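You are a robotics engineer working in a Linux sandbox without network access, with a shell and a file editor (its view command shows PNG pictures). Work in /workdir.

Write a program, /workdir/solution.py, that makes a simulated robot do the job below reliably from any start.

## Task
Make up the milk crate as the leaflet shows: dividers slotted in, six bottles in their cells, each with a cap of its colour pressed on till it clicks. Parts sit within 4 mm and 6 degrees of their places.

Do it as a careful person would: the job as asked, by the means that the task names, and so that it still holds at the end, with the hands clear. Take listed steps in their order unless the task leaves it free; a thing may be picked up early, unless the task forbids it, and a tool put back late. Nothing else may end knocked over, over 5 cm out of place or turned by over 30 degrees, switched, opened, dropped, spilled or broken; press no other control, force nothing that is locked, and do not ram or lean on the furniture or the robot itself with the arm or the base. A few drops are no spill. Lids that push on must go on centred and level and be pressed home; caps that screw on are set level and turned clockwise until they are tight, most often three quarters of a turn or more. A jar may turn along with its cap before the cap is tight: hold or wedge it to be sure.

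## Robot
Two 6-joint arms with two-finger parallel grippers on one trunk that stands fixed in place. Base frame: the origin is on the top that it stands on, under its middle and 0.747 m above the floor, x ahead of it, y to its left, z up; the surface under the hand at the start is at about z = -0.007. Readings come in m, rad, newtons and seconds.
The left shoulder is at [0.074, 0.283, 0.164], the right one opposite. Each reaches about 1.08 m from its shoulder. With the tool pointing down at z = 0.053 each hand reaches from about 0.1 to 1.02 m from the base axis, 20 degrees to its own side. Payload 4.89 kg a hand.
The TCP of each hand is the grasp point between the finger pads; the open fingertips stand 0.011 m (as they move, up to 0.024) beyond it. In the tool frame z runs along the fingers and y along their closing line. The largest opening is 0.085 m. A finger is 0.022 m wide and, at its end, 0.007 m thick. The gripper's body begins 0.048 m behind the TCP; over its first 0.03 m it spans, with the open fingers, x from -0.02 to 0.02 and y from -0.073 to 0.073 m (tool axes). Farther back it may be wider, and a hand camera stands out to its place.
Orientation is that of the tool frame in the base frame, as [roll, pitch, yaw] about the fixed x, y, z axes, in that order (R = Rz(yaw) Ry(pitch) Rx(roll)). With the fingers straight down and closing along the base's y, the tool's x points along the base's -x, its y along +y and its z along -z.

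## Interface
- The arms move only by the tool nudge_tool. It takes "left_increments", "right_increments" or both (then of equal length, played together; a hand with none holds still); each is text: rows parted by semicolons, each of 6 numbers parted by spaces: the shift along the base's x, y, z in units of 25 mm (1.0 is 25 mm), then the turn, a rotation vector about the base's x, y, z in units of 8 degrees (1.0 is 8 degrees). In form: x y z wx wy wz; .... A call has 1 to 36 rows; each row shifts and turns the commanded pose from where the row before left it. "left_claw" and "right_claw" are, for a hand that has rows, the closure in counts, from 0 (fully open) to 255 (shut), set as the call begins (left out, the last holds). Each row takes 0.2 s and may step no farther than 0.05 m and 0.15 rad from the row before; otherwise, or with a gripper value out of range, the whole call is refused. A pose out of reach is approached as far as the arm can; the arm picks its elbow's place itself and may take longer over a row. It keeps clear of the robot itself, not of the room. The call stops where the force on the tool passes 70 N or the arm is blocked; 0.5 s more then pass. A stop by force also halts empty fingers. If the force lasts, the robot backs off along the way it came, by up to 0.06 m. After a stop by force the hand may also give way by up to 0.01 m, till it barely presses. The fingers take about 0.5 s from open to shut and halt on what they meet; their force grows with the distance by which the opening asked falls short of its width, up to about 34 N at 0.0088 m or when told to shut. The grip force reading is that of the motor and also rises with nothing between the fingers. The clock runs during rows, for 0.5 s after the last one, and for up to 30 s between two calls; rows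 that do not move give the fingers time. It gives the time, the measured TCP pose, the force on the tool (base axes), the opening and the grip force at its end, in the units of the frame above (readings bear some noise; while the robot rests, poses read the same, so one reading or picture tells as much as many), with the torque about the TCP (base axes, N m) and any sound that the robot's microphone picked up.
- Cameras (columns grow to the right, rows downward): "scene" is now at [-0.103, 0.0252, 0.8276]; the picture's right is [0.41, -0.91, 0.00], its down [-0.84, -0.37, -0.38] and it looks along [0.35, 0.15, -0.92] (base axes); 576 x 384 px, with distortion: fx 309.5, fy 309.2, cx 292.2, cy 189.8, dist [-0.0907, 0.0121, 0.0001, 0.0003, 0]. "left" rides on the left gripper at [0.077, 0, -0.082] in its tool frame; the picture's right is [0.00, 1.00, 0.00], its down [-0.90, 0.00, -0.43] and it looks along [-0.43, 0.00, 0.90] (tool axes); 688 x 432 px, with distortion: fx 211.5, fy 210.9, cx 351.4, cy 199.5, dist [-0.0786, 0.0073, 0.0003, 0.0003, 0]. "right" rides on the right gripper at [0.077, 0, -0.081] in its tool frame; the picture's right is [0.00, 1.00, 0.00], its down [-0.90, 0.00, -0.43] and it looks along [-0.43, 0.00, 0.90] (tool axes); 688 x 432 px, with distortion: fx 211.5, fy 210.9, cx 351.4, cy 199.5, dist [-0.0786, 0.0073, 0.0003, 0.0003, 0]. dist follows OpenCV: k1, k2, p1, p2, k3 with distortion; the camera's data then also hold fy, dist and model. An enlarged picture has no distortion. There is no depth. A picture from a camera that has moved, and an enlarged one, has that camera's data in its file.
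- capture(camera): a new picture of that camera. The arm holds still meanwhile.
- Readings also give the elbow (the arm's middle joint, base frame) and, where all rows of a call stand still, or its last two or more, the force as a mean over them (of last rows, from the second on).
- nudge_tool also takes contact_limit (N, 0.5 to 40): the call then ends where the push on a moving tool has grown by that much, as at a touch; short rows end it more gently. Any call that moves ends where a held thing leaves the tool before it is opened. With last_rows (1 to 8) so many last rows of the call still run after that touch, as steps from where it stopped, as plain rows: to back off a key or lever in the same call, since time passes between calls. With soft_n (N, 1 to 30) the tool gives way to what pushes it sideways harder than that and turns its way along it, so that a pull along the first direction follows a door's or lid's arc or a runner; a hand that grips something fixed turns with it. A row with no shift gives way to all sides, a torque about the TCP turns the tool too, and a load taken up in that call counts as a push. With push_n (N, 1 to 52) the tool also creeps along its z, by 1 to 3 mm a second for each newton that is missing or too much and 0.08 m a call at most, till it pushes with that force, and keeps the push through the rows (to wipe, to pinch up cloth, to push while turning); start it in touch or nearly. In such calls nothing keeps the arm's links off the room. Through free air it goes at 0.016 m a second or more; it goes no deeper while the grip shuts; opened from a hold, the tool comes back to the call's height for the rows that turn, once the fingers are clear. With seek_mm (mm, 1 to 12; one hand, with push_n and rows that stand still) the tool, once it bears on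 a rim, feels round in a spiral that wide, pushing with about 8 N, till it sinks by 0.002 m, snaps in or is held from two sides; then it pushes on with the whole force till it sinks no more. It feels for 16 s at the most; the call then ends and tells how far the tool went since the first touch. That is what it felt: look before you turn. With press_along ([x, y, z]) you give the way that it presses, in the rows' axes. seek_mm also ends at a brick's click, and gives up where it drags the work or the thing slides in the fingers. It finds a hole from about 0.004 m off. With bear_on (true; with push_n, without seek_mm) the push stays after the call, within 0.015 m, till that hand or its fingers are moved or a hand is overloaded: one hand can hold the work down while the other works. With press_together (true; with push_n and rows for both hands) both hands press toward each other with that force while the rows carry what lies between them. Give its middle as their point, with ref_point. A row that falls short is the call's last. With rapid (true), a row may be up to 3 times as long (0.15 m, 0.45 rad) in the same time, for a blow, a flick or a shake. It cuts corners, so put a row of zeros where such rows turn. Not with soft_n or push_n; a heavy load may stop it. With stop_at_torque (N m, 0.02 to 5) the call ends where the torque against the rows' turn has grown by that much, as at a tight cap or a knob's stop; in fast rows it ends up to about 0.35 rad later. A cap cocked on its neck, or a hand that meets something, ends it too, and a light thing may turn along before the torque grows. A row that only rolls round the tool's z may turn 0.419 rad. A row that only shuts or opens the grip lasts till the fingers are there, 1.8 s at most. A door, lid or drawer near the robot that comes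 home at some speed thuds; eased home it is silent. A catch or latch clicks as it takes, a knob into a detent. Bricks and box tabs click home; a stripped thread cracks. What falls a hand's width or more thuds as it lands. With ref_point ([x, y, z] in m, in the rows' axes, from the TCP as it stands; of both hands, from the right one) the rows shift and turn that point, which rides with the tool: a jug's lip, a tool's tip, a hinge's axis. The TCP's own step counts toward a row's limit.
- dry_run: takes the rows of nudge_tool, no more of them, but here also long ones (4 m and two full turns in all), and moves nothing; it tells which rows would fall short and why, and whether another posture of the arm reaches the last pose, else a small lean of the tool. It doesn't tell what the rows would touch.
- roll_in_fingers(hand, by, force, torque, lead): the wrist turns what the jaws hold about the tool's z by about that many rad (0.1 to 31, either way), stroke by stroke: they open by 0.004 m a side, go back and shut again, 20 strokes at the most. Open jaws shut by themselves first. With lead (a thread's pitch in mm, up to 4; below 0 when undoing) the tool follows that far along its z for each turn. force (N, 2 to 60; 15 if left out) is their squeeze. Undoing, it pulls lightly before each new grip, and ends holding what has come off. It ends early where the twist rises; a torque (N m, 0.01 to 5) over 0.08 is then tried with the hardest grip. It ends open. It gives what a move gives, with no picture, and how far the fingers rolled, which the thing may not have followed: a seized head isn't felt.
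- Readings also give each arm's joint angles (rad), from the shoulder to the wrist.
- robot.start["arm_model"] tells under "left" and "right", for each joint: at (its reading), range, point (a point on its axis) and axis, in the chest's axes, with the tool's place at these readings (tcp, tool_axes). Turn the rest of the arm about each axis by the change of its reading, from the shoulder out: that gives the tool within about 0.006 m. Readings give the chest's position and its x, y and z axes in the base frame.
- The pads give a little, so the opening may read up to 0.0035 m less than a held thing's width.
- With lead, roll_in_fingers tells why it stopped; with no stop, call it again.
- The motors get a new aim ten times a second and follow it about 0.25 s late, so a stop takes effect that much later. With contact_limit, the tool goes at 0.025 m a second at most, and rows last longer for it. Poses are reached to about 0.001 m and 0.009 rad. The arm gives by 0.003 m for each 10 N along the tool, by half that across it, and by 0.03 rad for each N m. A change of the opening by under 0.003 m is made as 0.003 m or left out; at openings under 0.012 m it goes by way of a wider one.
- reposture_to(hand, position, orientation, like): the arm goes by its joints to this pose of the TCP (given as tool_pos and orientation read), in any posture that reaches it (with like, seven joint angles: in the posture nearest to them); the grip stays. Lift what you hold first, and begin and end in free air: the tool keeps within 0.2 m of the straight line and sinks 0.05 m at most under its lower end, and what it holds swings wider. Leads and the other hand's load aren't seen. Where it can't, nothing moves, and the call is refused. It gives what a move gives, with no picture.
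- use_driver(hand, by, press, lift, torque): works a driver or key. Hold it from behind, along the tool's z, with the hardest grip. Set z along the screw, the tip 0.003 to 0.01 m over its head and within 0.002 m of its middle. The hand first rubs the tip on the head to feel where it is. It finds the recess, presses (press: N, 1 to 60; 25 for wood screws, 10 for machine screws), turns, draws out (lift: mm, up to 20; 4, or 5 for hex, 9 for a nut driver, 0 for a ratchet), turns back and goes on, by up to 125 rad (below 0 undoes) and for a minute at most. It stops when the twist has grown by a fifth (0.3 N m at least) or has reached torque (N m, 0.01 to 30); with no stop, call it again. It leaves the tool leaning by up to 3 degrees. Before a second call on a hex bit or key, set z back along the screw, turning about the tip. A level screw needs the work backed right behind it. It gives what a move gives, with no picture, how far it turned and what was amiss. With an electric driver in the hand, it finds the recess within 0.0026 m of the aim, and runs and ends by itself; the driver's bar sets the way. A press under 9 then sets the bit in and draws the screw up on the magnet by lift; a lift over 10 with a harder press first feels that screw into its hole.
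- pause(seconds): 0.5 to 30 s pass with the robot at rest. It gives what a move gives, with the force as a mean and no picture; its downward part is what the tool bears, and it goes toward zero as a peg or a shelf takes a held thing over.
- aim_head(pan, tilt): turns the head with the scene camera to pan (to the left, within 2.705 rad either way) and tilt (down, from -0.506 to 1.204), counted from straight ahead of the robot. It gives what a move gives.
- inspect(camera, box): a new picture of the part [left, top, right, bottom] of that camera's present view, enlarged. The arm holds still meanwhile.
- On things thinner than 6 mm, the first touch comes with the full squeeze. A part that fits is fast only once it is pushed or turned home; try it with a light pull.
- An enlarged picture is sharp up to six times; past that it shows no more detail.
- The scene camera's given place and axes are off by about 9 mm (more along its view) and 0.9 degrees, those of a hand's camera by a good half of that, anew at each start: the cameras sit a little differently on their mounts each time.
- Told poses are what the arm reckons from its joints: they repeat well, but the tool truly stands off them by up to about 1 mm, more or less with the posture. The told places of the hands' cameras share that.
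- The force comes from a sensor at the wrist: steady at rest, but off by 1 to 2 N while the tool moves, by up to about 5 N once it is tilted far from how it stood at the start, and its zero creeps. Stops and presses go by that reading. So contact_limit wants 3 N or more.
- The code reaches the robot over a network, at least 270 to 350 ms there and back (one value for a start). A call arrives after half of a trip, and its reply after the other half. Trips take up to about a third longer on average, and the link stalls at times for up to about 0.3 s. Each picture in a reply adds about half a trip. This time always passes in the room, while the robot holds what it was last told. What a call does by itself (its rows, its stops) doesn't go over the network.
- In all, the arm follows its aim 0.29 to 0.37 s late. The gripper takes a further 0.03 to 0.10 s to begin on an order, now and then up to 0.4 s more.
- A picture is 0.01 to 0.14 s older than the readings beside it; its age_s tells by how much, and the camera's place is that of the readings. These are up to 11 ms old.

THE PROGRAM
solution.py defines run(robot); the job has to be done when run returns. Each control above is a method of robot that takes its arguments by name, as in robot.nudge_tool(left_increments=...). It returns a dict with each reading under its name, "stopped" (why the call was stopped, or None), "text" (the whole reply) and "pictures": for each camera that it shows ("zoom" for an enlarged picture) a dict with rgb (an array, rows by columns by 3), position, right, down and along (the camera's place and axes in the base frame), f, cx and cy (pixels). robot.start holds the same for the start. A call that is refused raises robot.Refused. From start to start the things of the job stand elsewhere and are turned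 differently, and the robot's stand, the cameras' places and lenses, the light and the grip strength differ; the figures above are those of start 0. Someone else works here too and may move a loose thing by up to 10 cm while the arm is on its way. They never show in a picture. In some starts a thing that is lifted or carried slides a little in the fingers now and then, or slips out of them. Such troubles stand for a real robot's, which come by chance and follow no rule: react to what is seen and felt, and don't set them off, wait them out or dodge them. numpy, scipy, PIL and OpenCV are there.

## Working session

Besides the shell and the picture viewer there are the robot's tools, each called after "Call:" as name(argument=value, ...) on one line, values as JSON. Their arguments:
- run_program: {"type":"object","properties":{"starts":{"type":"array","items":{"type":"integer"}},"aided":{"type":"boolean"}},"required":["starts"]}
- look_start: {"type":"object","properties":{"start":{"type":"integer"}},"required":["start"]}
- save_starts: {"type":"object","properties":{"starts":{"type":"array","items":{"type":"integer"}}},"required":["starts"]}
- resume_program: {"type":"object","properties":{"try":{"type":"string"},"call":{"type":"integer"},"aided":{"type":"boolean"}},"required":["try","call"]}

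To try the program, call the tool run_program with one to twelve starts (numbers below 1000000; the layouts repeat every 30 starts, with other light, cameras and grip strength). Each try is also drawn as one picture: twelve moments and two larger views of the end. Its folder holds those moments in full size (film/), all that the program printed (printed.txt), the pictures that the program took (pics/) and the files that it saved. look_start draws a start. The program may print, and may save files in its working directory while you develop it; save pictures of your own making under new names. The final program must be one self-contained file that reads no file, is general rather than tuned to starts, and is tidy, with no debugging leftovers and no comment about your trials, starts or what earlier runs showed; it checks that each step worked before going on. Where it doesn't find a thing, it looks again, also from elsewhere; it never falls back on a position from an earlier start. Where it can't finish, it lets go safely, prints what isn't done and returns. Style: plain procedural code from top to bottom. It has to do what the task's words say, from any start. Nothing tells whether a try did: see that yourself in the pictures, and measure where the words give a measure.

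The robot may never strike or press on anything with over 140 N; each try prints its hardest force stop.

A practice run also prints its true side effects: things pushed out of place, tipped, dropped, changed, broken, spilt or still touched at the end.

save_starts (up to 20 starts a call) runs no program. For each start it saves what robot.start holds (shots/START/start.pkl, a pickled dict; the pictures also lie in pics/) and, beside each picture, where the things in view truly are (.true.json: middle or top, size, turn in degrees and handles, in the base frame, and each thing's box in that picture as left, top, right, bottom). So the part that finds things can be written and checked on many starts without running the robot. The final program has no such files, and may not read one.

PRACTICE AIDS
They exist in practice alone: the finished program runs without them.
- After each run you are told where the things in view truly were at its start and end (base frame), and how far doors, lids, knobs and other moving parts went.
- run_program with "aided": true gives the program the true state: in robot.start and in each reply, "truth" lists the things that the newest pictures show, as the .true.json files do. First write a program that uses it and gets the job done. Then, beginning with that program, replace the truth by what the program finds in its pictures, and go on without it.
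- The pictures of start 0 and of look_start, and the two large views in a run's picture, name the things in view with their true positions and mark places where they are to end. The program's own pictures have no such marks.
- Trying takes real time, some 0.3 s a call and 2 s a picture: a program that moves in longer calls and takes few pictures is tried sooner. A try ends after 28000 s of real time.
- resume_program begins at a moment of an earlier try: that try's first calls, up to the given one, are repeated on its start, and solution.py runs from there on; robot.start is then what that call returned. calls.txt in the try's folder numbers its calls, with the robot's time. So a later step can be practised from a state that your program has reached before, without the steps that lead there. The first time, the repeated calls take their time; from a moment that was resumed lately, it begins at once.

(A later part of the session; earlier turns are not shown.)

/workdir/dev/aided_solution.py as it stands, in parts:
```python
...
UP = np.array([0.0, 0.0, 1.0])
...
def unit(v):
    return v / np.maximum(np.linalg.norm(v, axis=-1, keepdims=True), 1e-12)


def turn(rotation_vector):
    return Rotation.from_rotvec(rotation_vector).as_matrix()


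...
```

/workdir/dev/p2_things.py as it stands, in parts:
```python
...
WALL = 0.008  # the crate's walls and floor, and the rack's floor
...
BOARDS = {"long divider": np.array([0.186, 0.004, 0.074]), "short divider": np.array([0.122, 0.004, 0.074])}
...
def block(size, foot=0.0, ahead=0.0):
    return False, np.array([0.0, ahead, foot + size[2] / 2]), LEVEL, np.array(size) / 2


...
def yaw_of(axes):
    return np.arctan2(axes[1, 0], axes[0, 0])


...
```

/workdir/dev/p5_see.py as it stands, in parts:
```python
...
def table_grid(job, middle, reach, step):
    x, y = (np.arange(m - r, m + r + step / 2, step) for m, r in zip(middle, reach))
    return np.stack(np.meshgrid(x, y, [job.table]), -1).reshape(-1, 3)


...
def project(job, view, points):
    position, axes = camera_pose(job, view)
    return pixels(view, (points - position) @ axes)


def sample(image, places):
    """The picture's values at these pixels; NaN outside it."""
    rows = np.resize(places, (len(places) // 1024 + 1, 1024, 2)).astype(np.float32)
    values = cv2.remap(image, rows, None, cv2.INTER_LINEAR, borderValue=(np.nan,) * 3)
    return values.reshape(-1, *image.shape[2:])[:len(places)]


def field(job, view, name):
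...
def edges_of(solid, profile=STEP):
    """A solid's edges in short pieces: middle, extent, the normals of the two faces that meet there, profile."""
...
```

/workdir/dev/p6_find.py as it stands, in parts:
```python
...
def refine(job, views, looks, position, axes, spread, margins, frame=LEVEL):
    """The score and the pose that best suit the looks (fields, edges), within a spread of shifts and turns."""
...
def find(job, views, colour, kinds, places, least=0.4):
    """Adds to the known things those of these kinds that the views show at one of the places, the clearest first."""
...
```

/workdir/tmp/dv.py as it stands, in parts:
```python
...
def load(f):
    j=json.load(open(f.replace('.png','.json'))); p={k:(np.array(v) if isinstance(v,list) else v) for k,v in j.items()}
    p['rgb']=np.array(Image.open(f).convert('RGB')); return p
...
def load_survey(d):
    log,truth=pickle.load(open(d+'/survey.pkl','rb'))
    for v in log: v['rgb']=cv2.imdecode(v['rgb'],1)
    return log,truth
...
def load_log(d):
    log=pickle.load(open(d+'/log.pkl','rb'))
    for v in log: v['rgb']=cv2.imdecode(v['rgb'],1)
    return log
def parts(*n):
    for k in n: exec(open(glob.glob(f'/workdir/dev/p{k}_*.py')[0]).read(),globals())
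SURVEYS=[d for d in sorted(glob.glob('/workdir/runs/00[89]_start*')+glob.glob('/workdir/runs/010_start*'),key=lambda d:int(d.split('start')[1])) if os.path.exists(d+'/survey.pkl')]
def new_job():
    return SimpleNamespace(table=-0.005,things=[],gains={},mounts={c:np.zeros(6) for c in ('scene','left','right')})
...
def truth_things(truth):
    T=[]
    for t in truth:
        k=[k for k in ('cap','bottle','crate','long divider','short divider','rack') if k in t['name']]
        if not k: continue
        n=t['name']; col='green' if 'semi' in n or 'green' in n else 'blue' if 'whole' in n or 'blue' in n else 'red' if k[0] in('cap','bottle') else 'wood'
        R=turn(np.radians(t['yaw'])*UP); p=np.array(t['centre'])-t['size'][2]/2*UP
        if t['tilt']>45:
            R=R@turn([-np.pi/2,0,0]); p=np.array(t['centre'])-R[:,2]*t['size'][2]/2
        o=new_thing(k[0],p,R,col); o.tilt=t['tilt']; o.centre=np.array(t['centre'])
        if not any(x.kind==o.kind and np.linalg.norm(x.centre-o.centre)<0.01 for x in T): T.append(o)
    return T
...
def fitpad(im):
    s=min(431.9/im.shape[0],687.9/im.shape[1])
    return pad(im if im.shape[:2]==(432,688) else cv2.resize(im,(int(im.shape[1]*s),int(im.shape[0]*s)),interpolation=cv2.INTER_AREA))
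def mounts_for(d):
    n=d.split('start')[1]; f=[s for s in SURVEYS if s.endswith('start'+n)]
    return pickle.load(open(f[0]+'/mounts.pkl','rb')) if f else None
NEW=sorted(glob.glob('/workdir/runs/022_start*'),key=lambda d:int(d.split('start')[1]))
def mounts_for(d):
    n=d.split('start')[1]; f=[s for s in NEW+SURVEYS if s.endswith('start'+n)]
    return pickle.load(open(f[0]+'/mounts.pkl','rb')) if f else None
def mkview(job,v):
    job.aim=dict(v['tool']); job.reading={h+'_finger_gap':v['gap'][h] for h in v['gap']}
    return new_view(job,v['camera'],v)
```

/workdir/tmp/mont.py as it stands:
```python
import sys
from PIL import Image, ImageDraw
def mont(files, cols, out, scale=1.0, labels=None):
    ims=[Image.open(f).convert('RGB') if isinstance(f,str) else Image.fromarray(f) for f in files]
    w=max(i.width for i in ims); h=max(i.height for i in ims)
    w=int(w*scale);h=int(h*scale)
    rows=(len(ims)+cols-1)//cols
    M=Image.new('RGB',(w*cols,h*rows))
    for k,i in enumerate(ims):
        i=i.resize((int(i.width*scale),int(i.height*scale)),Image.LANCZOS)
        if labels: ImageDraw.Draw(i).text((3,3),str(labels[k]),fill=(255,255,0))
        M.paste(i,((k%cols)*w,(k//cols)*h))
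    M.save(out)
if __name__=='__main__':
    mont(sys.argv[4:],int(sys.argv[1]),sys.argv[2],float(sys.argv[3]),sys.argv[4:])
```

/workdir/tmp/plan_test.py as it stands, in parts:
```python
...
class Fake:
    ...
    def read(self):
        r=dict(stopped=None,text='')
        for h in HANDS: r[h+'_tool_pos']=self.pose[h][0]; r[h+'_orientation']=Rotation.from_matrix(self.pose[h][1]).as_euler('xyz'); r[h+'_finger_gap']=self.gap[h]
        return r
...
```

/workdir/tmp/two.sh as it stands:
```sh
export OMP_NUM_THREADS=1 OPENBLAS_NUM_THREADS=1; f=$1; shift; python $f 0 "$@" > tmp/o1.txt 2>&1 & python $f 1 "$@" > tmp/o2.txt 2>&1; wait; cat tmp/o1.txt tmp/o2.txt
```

View /workdir/tmp/m1.png

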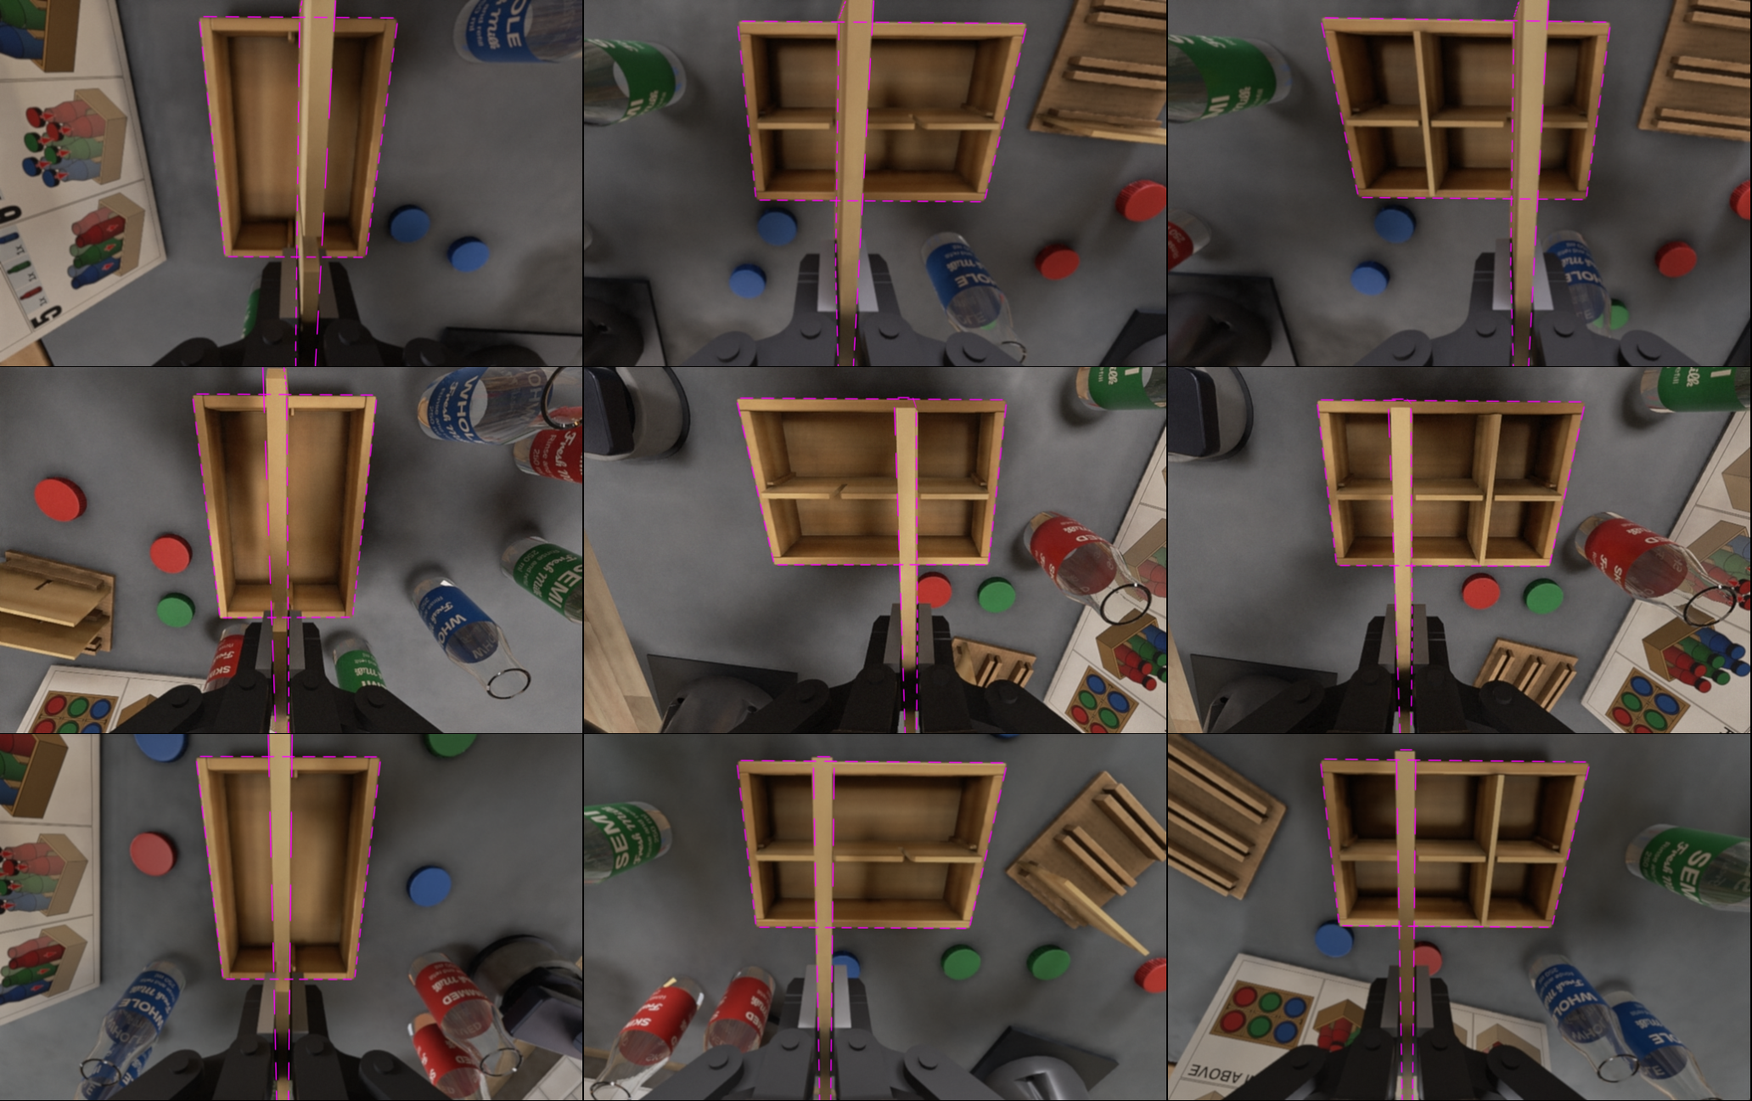

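View /workdir/tmp/m2.png

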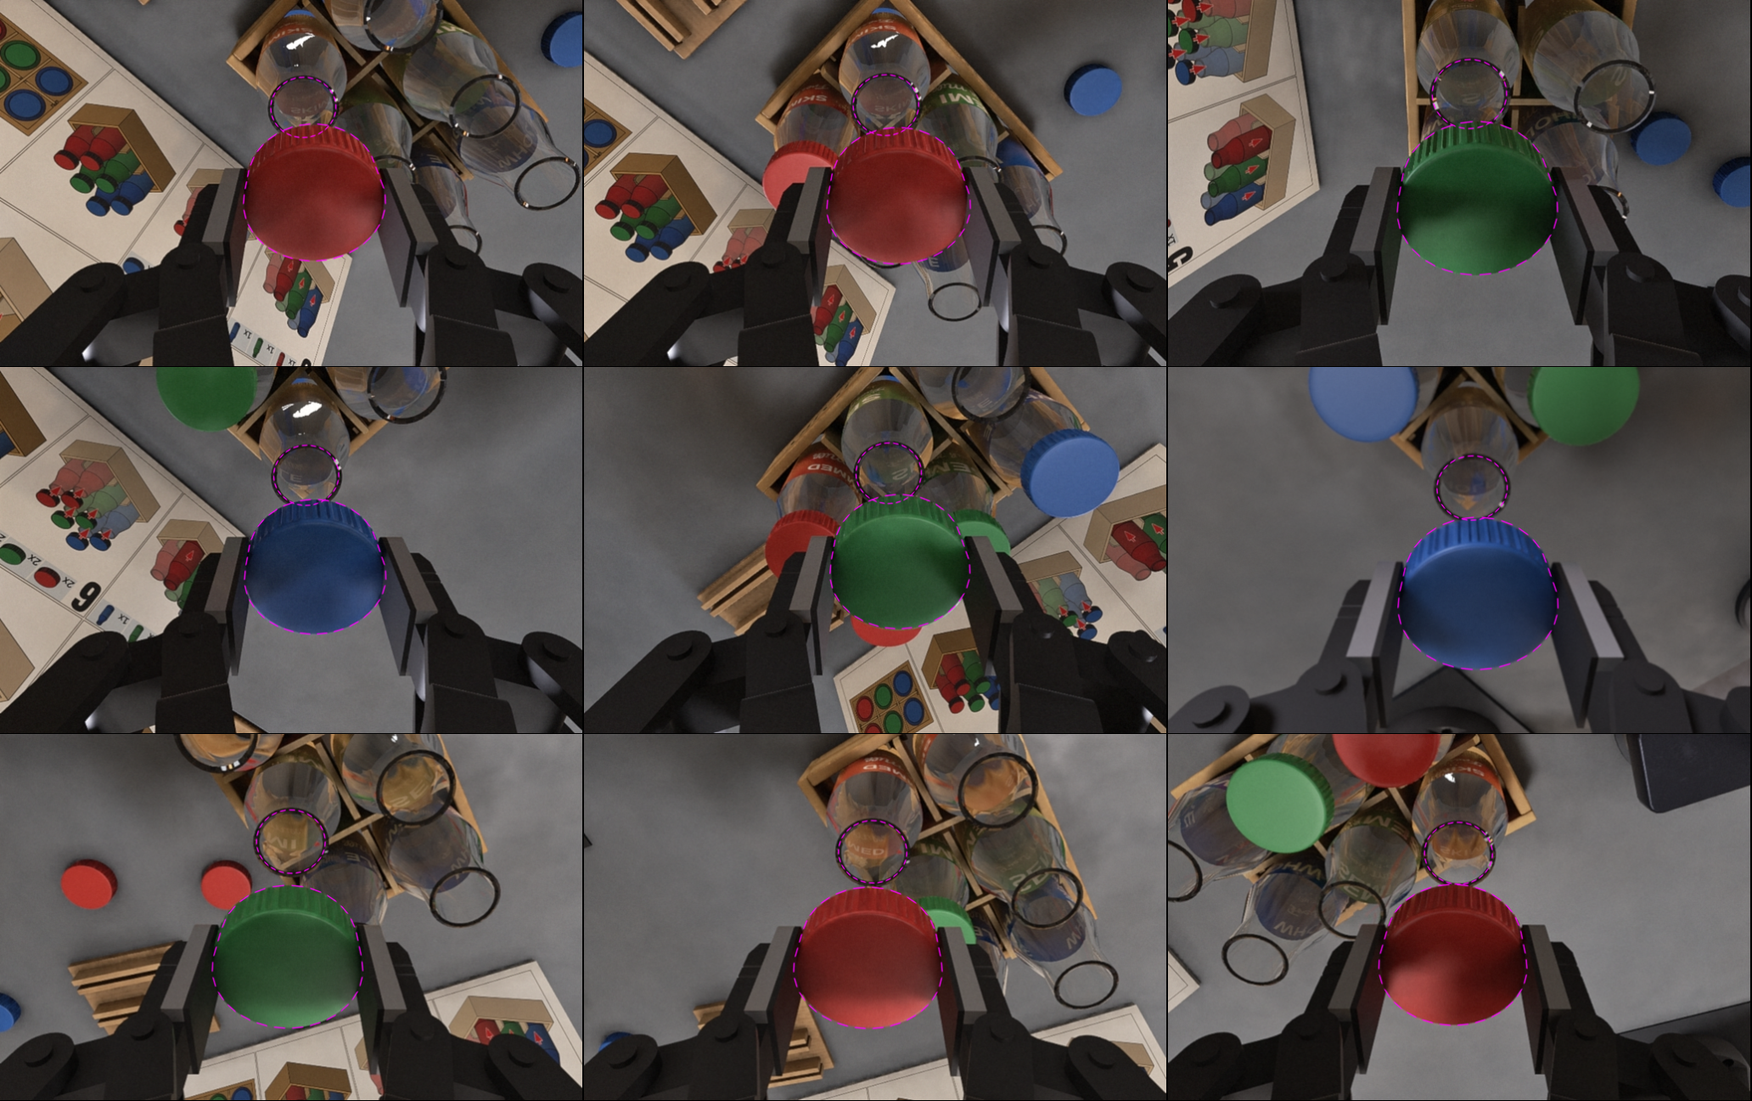

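```bash
cd /workdir && cat > tmp/a.py <<'E'
exec(open('tmp/dv.py').read())
parts(0,1,2,3,4,5,6)
for d in NEW:
    log,truth=pickle.load(open(d+'/survey.pkl','rb')); T=truth_things(truth); r=[t for t in T if t.kind=='rack']
    if r: r=r[0]; print(d[-7:],[(t.kind[0],((t.position-r.position)@r.axes*1000).round(1).tolist(),round(np.degrees(yaw_of(t.axes@r.axes.T)),1)) for t in T if t.kind in BOARDS])
ims=[]
for n in (0,7,11):
    log=load_log('runs/014_start%d'%n)
    L=[v for v in log if 'dist' in v and 'divider' in v.get('kind','')]
    ims+=[fitpad(v['rgb']) for v in [v for v in L if v['tag']=='lookout'][:1]+[v for v in L if v['tag']=='hover'][:2]+[v for v in L if v['tag']=='placed'][-1:]]
mont(ims,4,'tmp/m1.png',0.7)
E
python tmp/a.py; grep -h "stop" runs/021_start144/printed.txt | head -20
```

```text
_start0 [('l', [0.4, 45.0, 8.0], np.float64(-0.0)), ('s', [0.6, -45.0, 8.0], np.float64(-0.0)), ('s', [0.0, 0.0, 8.0], np.float64(-0.0))]
_start2 [('l', [-0.1, 45.1, 8.0], np.float64(-0.0)), ('s', [0.1, -45.1, 8.0], np.float64(-0.0)), ('s', [0.0, 0.0, 8.0], np.float64(-0.0))]
start25 [('l', [-0.3, 45.5, 8.0], np.float64(0.0)), ('s', [-0.6, -44.9, 8.0], np.float64(0.0)), ('s', [0.0, 0.0, 8.0], np.float64(0.0))]
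start29 [('l', [-0.6, 45.1, 8.0], np.float64(0.0)), ('s', [-0.4, -45.0, 8.0], np.float64(0.0)), ('s', [0.0, 0.0, 8.0], np.float64(0.0))]
  46.6 stop touch [ 0.0008 -0.0002  0.0602] [-0.3  0.  -0.5]
  54.9 stop touch [-0.0001 -0.0004  0.057 ] [-0.5 -0.3 -0.1]
  63.1 stop touch [-0.0002 -0.0003  0.0554] [-0.2  0.  -0.3]
  71.8 stop touch [ 0.0006 -0.0004  0.0505] [ 0.   0.  -0.4]
  80.7 stop touch [ 0.     -0.      0.0479] [-0.2  0.3  0.1]
```

View /workdir/tmp/m1.png

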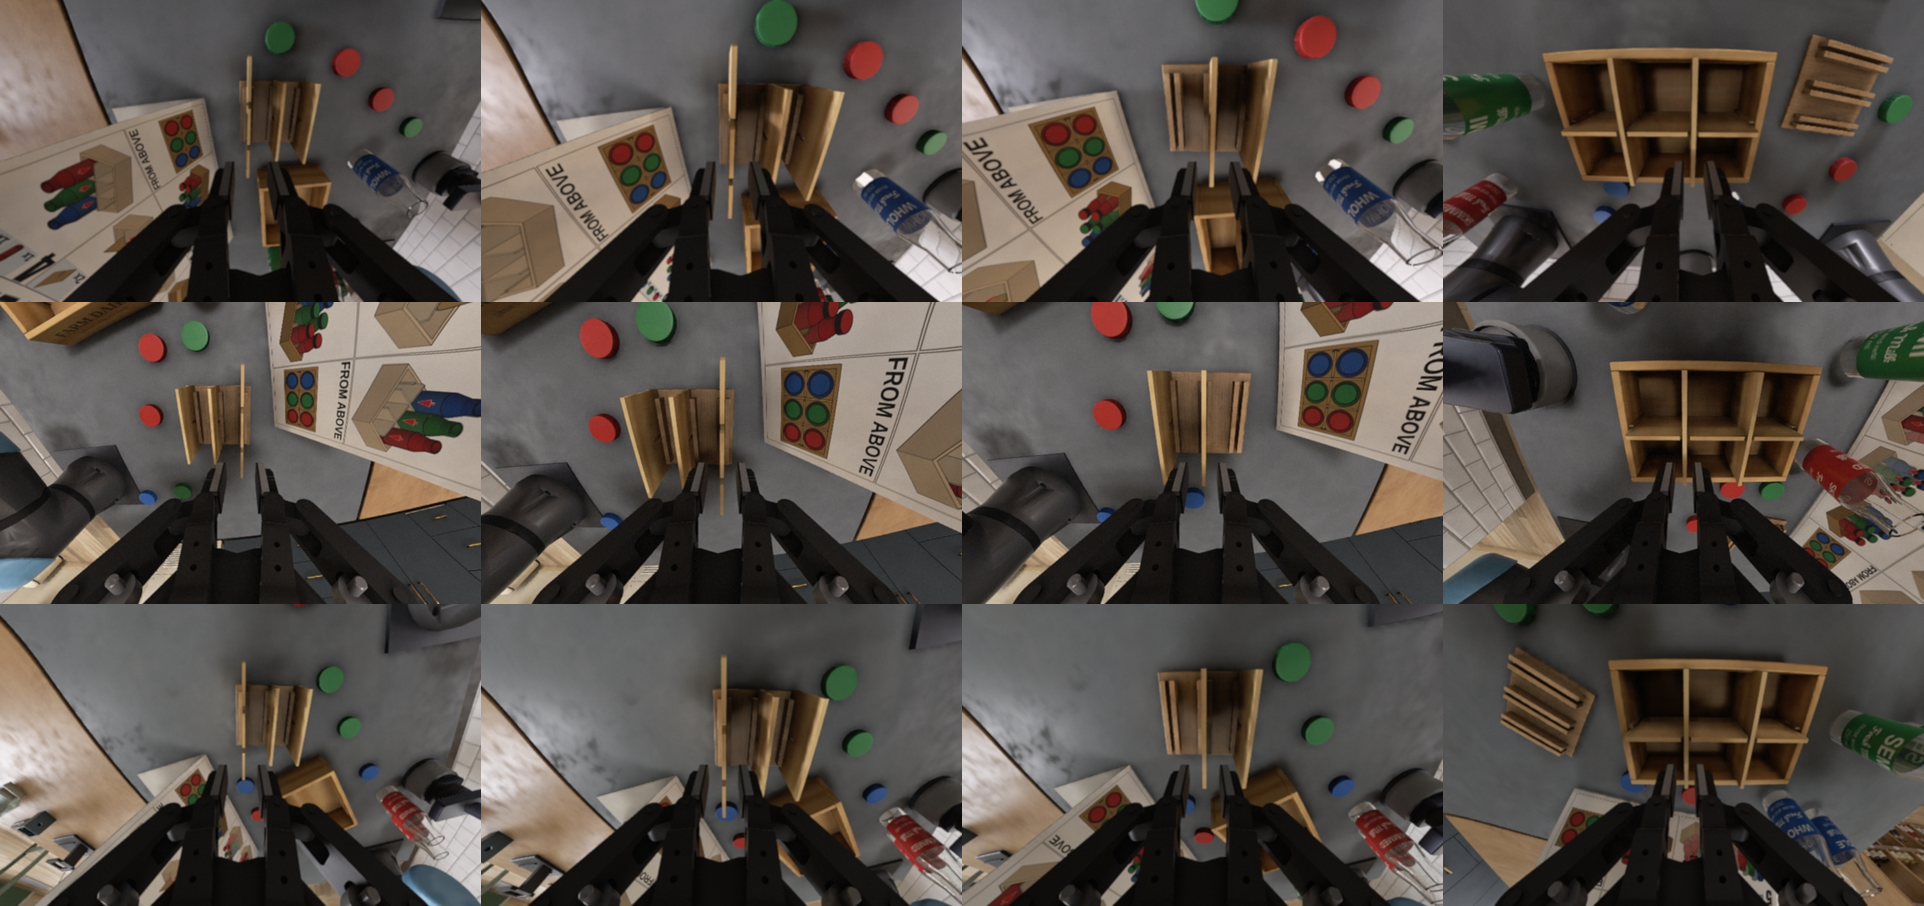

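```bash
cd /workdir && cat > tmp/t4.py <<'E'
exec(open('tmp/dv.py').read())
parts(0,1,2,3,4,5,6)
ims=[]
rng=np.random.default_rng(1)
def bright(job,w):
    v=np.log(cv2.GaussianBlur(w.rgb[...,0].astype(np.float32),(0,0),0.7)+10)
    return np.minimum(cv2.morphologyEx(v,cv2.MORPH_TOPHAT,np.ones((19,19)))/0.6,1)*field(job,w,'wood')
for n in (0,5,7,10,11,16)[int(sys.argv[1])::2]:
    d='runs/014_start%d'%n; log=load_log(d); job=new_job(); job.mounts=mounts_for(d)
    for v in log[:3]: mkview(job,v)
    job.table=truth_things(log[0]['truth'])[0].position[2]+.001
    for v in log:
        if 'dist' not in v or 'kind' not in v: continue
        T=truth_things(v['truth']); p,A=v['tool'][v['camera']]; k=v['kind']
        if v['tag'] in('lookout','hover') and k in BOARDS:
            w=mkview(job,v)
            B=[t for t in T if t.kind in BOARDS and np.linalg.norm(t.position-v['at'])<0.1]
            if len(B)==3:
                c=np.mean([t.position for t in B],0)-0.007*UP; y=unit([t for t in B if t.kind[0]=='l'][0].position-c); R=B[0].axes
                if R[:,1]@y<0: R=R@turn(np.pi*UP)
            E=np.concatenate([edges_of(block([0.12,0.12,WALL]))]+[edges_of(block(BOARDS[t.kind],WALL,round((t.position-c)@R[:,1]/.045)*.045)) for t in B])
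            s,fp,fA=refine(job,[w],[([field(job,w,'wood')+w.hidden],E)],c+rng.normal(size=3)*[.003,.003,0],turn(rng.normal()*.03*UP)@R,[.004,.004,0,0,0,.04],(.012,.0015))
            t=min(B,key=lambda t:np.linalg.norm(t.position-v['at']))
            TOP=edges_of(block([*BOARDS[k][:2],.0001],.074))
            s2,gp,gA=refine(job,[w],[([bright(job,w)+w.hidden],TOP)],t.position+rng.normal(size=3)*[.003,.003,0]+.001*UP,turn(rng.normal()*.03*UP)@t.axes,[.004,.004,0,0,0,.04],(.006,.0015))
            print(n,v['tag'][:5],k[:5],'%.2f'%s,((fp-c)@A*1000)[:2].round(1),'%.1f'%np.degrees(yaw_of(fA@R.T)),'| %.2f'%s2,((gp-t.position)@A*1000)[:2].round(1),'%.1f'%np.degrees(yaw_of(gA@t.axes.T)))
        if v['tag']=='placed' and k!='cap':
            w=mkview(job,v); out=''; c=[t for t in T if t.kind=='crate']
            if not c: continue
            c=c[0]
            job.things=[t for t in T if t.kind=='bottle']
            for t in T:
                if t.kind=='short divider' and np.linalg.norm(t.position-c.position)<.05:
                    TOP=edges_of(block([*BOARDS[t.kind][:2],.0001],.074))
                    s2,gp,gA=refine(job,[w],[([bright(job,w)+w.hidden],TOP)],t.position+rng.normal(size=3)*[.0007,.0007,0]+.001*UP,turn(rng.normal()*.1*UP)@t.axes,[.001,.001,0,0,0,.12],(.006,.0015))
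                    out+='| %.2f %.1f '%(s2,np.degrees(yaw_of(gA@t.axes.T)))
            print('   placed',k[:5],out)
E
sh tmp/two.sh tmp/t4.py
```

```text
0 looko long  0.21 [-0.1  1.1] -0.5 | 0.40 [1.7 0.2] -0.3
0 hover long  0.24 [-0.1  1.1] -0.5 | 0.53 [2.4 0.6] -0.3
   placed long  
Traceback (most recent call last):
  File "/workdir/tmp/t4.py", line 21, in <module>
    E=np.concatenate([edges_of(block([0.12,0.12,WALL]))]+[edges_of(block(BOARDS[t.kind],WALL,round((t.position-c)@R[:,1]/.045)*.045)) for t in B])
                                                                                                    ~~~~~~~~~~^~
TypeError: unsupported operand type(s) for -: 'float' and 'types.SimpleNamespace'
5 looko long  0.22 [-1.1 -0.7] 0.9 | 0.51 [-0.9 -0.3] 0.6
5 hover long  0.29 [-1.1 -0.5] 0.7 | 0.56 [ 1.8 -0.2] 0.6
   placed long  
Traceback (most recent call last):
  File "/workdir/tmp/t4.py", line 21, in <module>
    E=np.concatenate([edges_of(block([0.12,0.12,WALL]))]+[edges_of(block(BOARDS[t.kind],WALL,round((t.position-c)@R[:,1]/.045)*.045)) for t in B])
                                                                                                    ~~~~~~~~~~^~
TypeError: unsupported operand type(s) for -: 'float' and 'types.SimpleNamespace'
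```

```bash
cd /workdir && sed -i "s/out=''; c=\[t for t in T if t.kind=='crate'\]/out=''; cc=[t for t in T if t.kind=='crate']/; s/if not c: continue/if not cc: continue/; s/^            c=c\[0\]/            cc=cc[0]/; s/t.position-c.position)<.05/t.position-cc.position)<.05/" tmp/t4.py && sh tmp/two.sh tmp/t4.py | grep -v "placed long"
```

```text
0 looko long  0.21 [-0.1  1.1] -0.5 | 0.40 [1.7 0.2] -0.3
0 hover long  0.24 [-0.1  1.1] -0.5 | 0.53 [2.4 0.6] -0.3
0 looko short 0.21 [-0.2  0.4] -0.5 | 0.44 [ 0.5 -0.2] -0.4
0 hover short 0.27 [-0.2  0.8] -0.5 | 0.52 [-0.9  0.3] -0.3
   placed short | 0.49 0.2 
0 looko short 0.25 [-0.2 -0.4] -0.7 | 0.42 [-2.1 -0.2] -0.4
0 hover short 0.29 [-0.4 -0.2] -0.4 | 0.49 [-1.2  0. ] -0.6
   placed short | 0.51 0.7 | 0.53 -0.6 
   placed bottl | 0.33 0.1 | 0.32 -0.5 
   placed bottl | 0.11 -3.4 | 0.13 -3.8 
   placed bottl | 0.23 0.9 | 0.30 0.6 
   placed bottl | 0.19 -1.6 | 0.02 -5.5 
   placed bottl | 0.30 0.2 | 0.20 -0.4 
   placed bottl | 0.09 13.6 | 0.07 2.2 
7 looko long  0.20 [-0.1 -0.8] -0.5 | 0.46 [-1.1 -0.7] -0.7
7 hover long  0.26 [ 0.2 -0.7] -0.6 | 0.53 [ 2.1 -0.6] -0.8
7 looko short 0.22 [ 0.4 -0.3] -0.2 | 0.54 [-0.5  0.3] -0.5
7 hover short 0.29 [-0.2  0.2] -0.9 | 0.64 [3.2 0.1] -0.6
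   placed short | 0.48 -0.3 
7 looko short 0.28 [-0.   0.3] -0.1 | 0.48 [-1.2 -0.8] -0.5
7 hover short 0.33 [-0.1  0.3] -0.3 | 0.62 [ 3.1 -0.9] -0.3
   placed short | 0.42 -0.1 | 0.46 -0.3 
   placed bottl | 0.40 -0.1 | 0.31 -0.3 
   placed bottl | 0.32 -0.4 | 0.34 -1.4 
   placed bottl | 0.22 0.9 | 0.35 0.0 
   placed bottl | 0.30 1.9 | 0.30 -0.9 
   placed bottl | 0.20 1.4 | 0.11 0.5 
   placed bottl | 0.16 -1.0 | 0.12 -1.5 
11 looko long  0.21 [0.9 0.8] 0.0 | 0.38 [ 3.8 -0.2] 0.4
11 hover long  0.24 [0.9 0.5] 0.1 | 0.44 [ 3.5 -0.2] 0.5
11 looko short 0.22 [1.3 0.9] 0.3 | 0.36 [ 1.1 -0.6] 0.5
11 hover short 0.28 [0.7 0.7] -0.0 | 0.44 [ 0.1 -0.2] 0.2
   placed short | 0.48 0.2 
11 looko short 0.24 [0.7 0.6] -0.4 | 0.37 [-0.3 -0.5] 0.5
11 hover short 0.30 [0.4 0.5] -0.2 | 0.46 [-1.8 -0.4] 0.2
   placed short | 0.42 -0.4 | 0.56 0.4 
   placed bottl | 0.25 0.9 | 0.40 0.6 
   placed bottl | 0.25 0.6 | 0.33 0.7 
   placed bottl | 0.16 -0.0 | 0.25 1.2 
   placed bottl | 0.10 0.1 | 0.20 1.1 
   placed bottl | 0.08 -0.2 | 0.13 0.4 
5 looko long  0.22 [-1.1 -0.7] 0.9 | 0.51 [-0.9 -0.3] 0.6
5 hover long  0.29 [-1.1 -0.5] 0.7 | 0.56 [ 1.8 -0.2] 0.6
5 looko short 0.23 [-0.6 -1. ] 0.8 | 0.52 [-1.2  0.2] 0.5
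5 hover short 0.30 [-0.4 -0.1] 0.2 | 0.59 [-0.5  0.5] 0.5
   placed short | 0.50 -0.0 
5 looko short 0.30 [-0.1 -0.2] 0.4 | 0.51 [-1.5 -0.2] 0.4
5 hover short 0.37 [-0.2  0.3] 0.4 | 0.64 [2.9 0.2] 0.4
   placed short | 0.49 0.2 | 0.49 0.3 
   placed bottl | 0.39 0.2 | 0.32 1.6 
   placed bottl | 0.16 0.6 | 0.20 2.3 
   placed bottl | 0.33 0.6 | 0.30 1.1 
   placed bottl | 0.07 -6.1 | 0.12 -3.7 
   placed bottl | 0.31 0.1 | 0.26 0.4 
   placed bottl | 0.24 0.5 | 0.09 -1.3 
10 looko long  0.21 [0.6 0.2] 0.2 | 0.37 [ 2.2 -0.1] 0.2
10 hover long  0.27 [0.1 0.2] 0.2 | 0.47 [ 3.2 -0.2] 0.2
10 looko short 0.23 [0.4 0.4] -0.1 | 0.30 [ 2.9 -0.6] 0.3
10 hover short 0.31 [0.3 0.4] 0.1 | 0.36 [ 1.4 -0.1] 0.1
   placed short | 0.54 0.1 
10 looko short 0.27 [ 0.2 -0. ] -0.2 | 0.36 [ 0.6 -0.5] 0.4
10 hover short 0.34 [-0.3 -0.3] 0.0 | 0.40 [ 1.  -0.4] 0.1
   placed short | 0.49 0.2 | 0.60 0.0 
   placed bottl | 0.27 -0.5 | 0.44 -0.3 
   placed bottl | 0.16 0.7 | 0.28 0.2 
   placed bottl | 0.17 -0.7 | 0.25 -0.4 
   placed bottl | 0.16 -1.6 | 0.17 -1.7 
   placed bottl | 0.26 0.6 | 0.26 -0.3 
   placed bottl | 0.10 -0.3 | 0.11 -7.9 
16 looko long  0.20 [-0.1 -0.7] 0.1 | 0.38 [-1.  -0.8] 0.2
16 hover long  0.25 [-0.5 -0.9] 0.4 | 0.50 [-2.5 -0.3] 0.1
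16 looko short 0.21 [ 0.  -1.4] 0.4 | 0.43 [-1.  -0.3] -0.2
16 hover short 0.29 [-0.4 -0.4] 0.2 | 0.57 [0.2 0.2] 0.0
   placed short | 0.51 -0.4 
16 looko short 0.28 [-0.4 -0.4] -0.0 | 0.42 [ 0.3 -1.3] -0.3
16 hover short 0.37 [-0.2 -0.3] -0.2 | 0.61 [ 1.  -1.1] -0.2
   placed short | 0.46 -0.2 | 0.44 -0.5 
   placed bottl | 0.24 -0.1 | 0.22 -0.8 
   placed bottl | 0.39 -1.2 | 0.25 -1.5 
   placed bottl | 0.22 -1.8 | 0.15 -0.5 
   placed bottl | 0.26 -0.0 | 0.27 0.5 
   placed bottl | 0.23 -2.9 | 0.09 2.0 
   placed bottl | 0.09 2.5 | 0.04 0.3 
```

```bash
cd /workdir && cat > tmp/a.py <<'E'
exec(open('tmp/dv.py').read())
parts(0,1,2,3,4,5,6)
ims=[];lab=[]
for d in SURVEYS:
    log,truth=load_survey(d); job=new_job()
    V=[mkview(job,v) for v in log if v['tag']=='A']
    find(job,V,'paper',['leaflet'],table_grid(job,(0.45,0),(0.25,0.4),0.015),.2); L=job.things[0]
    ax=L.axes@turn([np.pi/3,0,0]); U,W=np.meshgrid(np.linspace(-.21,.21,240),np.linspace(.305,0,174))
    P=L.position+U[...,None]*ax[:,0]+W[...,None]*ax[:,1]
    V+=[mkview(job,v) for v in log if v['tag'] not in 'AS' and 'dist' in v]
    def q(v):
        u=project(job,v,P[100::10,170::10].reshape(-1,3)); return np.isfinite(sample(v.hidden,u)).mean()**6*np.sqrt(np.linalg.det(np.cov(u.T)))*((v.position-L.position)@ax[:,2]>0.1)
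    v=max(V,key=q)
    ims.append(cv2.remap(v.rgb,project(job,v,P).astype(np.float32),None,cv2.INTER_LINEAR)); lab.append(d.split('start')[1])
mont(ims,7,'tmp/m1.png',1.0,lab)
E
python tmp/a.py
```

```text
(no output)
```

View /workdir/tmp/m1.png

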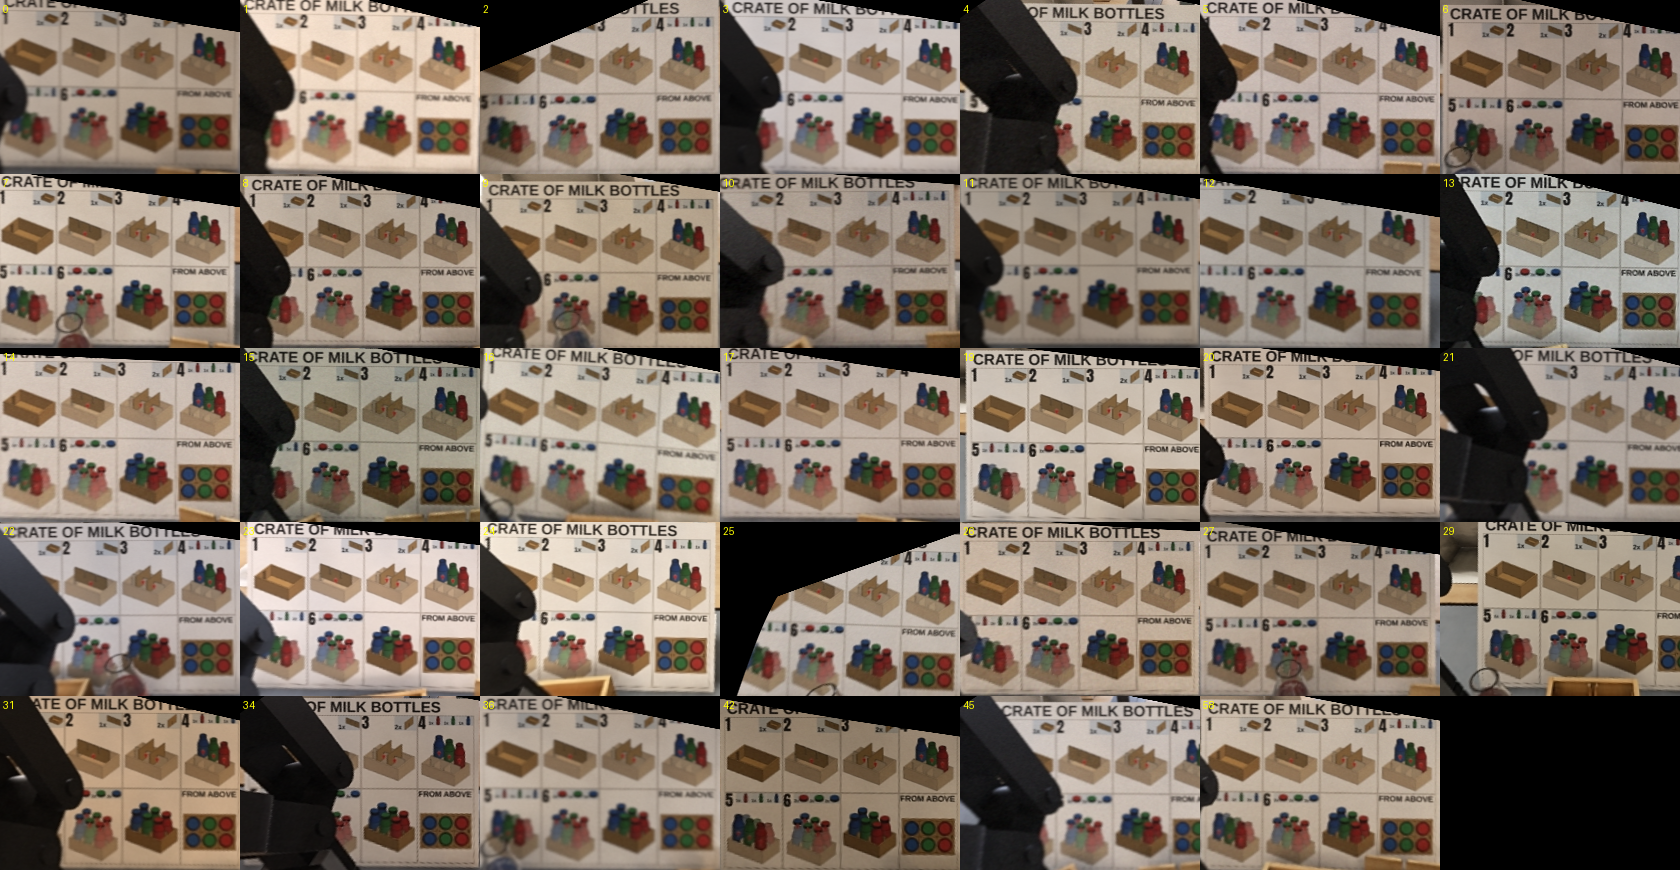

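```bash
cd /workdir && cat > tmp/a.py <<'E'
exec(open('tmp/dv.py').read())
print([ (d.split('start')[1],[t['yaw'] for t in pickle.load(open(d+'/survey.pkl','rb'))[1] if 'crate' in t['name']][0]) for d in SURVEYS])
t=pickle.load(open(SURVEYS[1]+'/survey.pkl','rb'))[1]
for x in t[:1]+[x for x in t if x['tilt']>45]: print(x)
E
python tmp/a.py; ls runs/021_start142 runs/021_start142/pics | head -20; grep -h -B1 -A3 "LOST\|MOVED" runs/014_start8/printed.txt runs/014_start11/printed.txt runs/021_start142/printed.txt | cut -c1-220 | head -50; grep -h "push" runs/021_start14[0-3]/printed.txt | head -8 | cut -c1-250
```

```text
[('0', -86.0), ('1', -72.0), ('2', -52.0), ('3', 93.0), ('4', -174.0), ('5', -83.0), ('6', -23.0), ('7', -170.0), ('8', -66.0), ('9', -77.0), ('10', 39.0), ('11', -69.0), ('12', -88.0), ('13', 28.0), ('14', -100.0), ('15', -48.0), ('16', -173.0), ('17', -93.0), ('19', -99.0), ('20', -2.0), ('21', -81.0), ('22', -177.0), ('23', 97.0), ('24', -94.0), ('25', -62.0), ('26', -95.0), ('27', -87.0), ('29', -178.0), ('31', -72.0), ('34', -174.0), ('36', -23.0), ('42', -88.0), ('45', -48.0), ('58', -1.0)]
{'name': 'milk crate', 'centre': [0.299, -0.011, 0.027], 'size': [0.204, 0.14, 0.066], 'yaw': -72.0, 'tilt': 0, 'foot_top_z': [-0.006, 0.06]}
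{'name': 'semi-skimmed milk bottle', 'centre': [0.201, 0.221, 0.022], 'size': [0.056, 0.056, 0.146], 'yaw': 55.0, 'tilt': 90, 'foot_top_z': [-0.012, 0.056]}
{'name': 'skimmed milk bottle', 'centre': [0.31, 0.292, 0.022], 'size': [0.056, 0.056, 0.146], 'yaw': 131.0, 'tilt': 90, 'foot_top_z': [-0.007, 0.051]}
runs/021_start142:
calls.txt
film
film.png
log.pkl
pics
printed.txt
solution.py

runs/021_start142/pics:
000_left.json
000_left.png
000_right.json
000_right.png
000_scene.json
000_scene.png
007_scene.json
007_scene.png
008_left.json
008_left.png
  92.9 --- short divider None right 0.0 [ 0.422 -0.264 -0.001]
 108.8 LOST lift stopped in row 5 (right hand): the held thing left the tool; the commanded pose is now the measured one None 0.0 [ 0.4303 -0.2841  0.2092] grip at [ 0.43  -0.285  0.06 ]
 113.4 now [ 0.378 -0.293  0.005] 110
 113.4 no grip

--
 166.8 --- bottle red right 0 [ 0.1    0.035 -0.008]
 182.2 LOST lift stopped in row 4 (right hand): the held thing left the tool; the commanded pose is now the measured one None 0.0 [0.1001 0.0348 0.2778] grip at [0.1   0.035 0.138]
 187.0 now [0.198 0.075 0.02 ] 90
 187.0 --- bottle red right 0 [ 0.051  0.119 -0.008]
 202.3 lifted  [-0.2 -0.1  1. ] tilt 0 gap 0.036 F [ 0.4  0.4 -0.9] [-0.07  0.05 -0.01]
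--
 455.4 --- cap blue left 0 [ 0.097 -0.167 -0.003]
 465.2 MOVED cap blue [ 0.097 -0.167 -0.003] [ 0.089 -0.108 -0.003] 0 2.0
 467.9 --- cap blue left 0 [ 0.089 -0.108 -0.003]
 470.8 MOVED cap blue [ 0.089 -0.108 -0.003] [ 0.083 -0.07  -0.003] 0 -2.0
 470.8 --- cap green left 0 [ 0.222 -0.268 -0.003]
 509.5 lifted  [-0.5  0.2  0.9] tilt 0 gap 0.0441 F [ 0.1 -0.5 -0.6] [ 0.07  0.02 -0.04]
 513.5 over  [-0.8  0.5  0.8] tilt 0 gap 0.0441 F [-0.3 -0.2  0.4] [ 0.04 -0.01 -0.01]
 388.1 push 35 snap [-2.8  1.5 34.5] [ 0.0007 -0.0008 -0.0028] t: 388.1 left_tool_pos: [0.3647, 0.0612, 0.1711] left_orientation: [3.14, -0.002, -0.824] left_force: [-2.8, 1.5, 34.5] left_mean force: [-2.18, 0.94,
 390.1 after push err [ -0.8   0.9 -13.6]
 483.7 push 35 snap [-3.3  3.5 33.8] [ 0.001  -0.0004 -0.0026] t: 483.7 left_tool_pos: [0.236, 0.0666, 0.1713] left_orientation: [3.138, -0.005, -1.084] left_force: [-3.3, 3.5, 33.8] left_mean force: [-3.01, 2.88,
 485.7 after push err [ -0.9   0.6 -13.4]
 534.7 push 35 snap [-5.4 -3.4 35.3] [ 0.0008  0.0005 -0.0023] t: 534.7 left_tool_pos: [0.3805, 0.3991, 0.3964] left_orientation: [-3.138, -0.003, -1.279] left_force: [-0.7, -0.2, -0.5] left_mean force: [-0.58, -0
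 536.7 after push err [ -1.1  -0.4 -14.7]
 592.1 push 35 snap [-2.4 -2.5 34.4] [ 0.0008  0.0006 -0.0023] t: 592.1 left_tool_pos: [0.3805, 0.3992, 0.3964] left_orientation: [-3.138, -0.003, -1.279] left_force: [-0.6, -0.1, -0.1] left_mean force: [-0.52, -0
 594.1 after push err [ -0.7  -0.7 -14. ]
```

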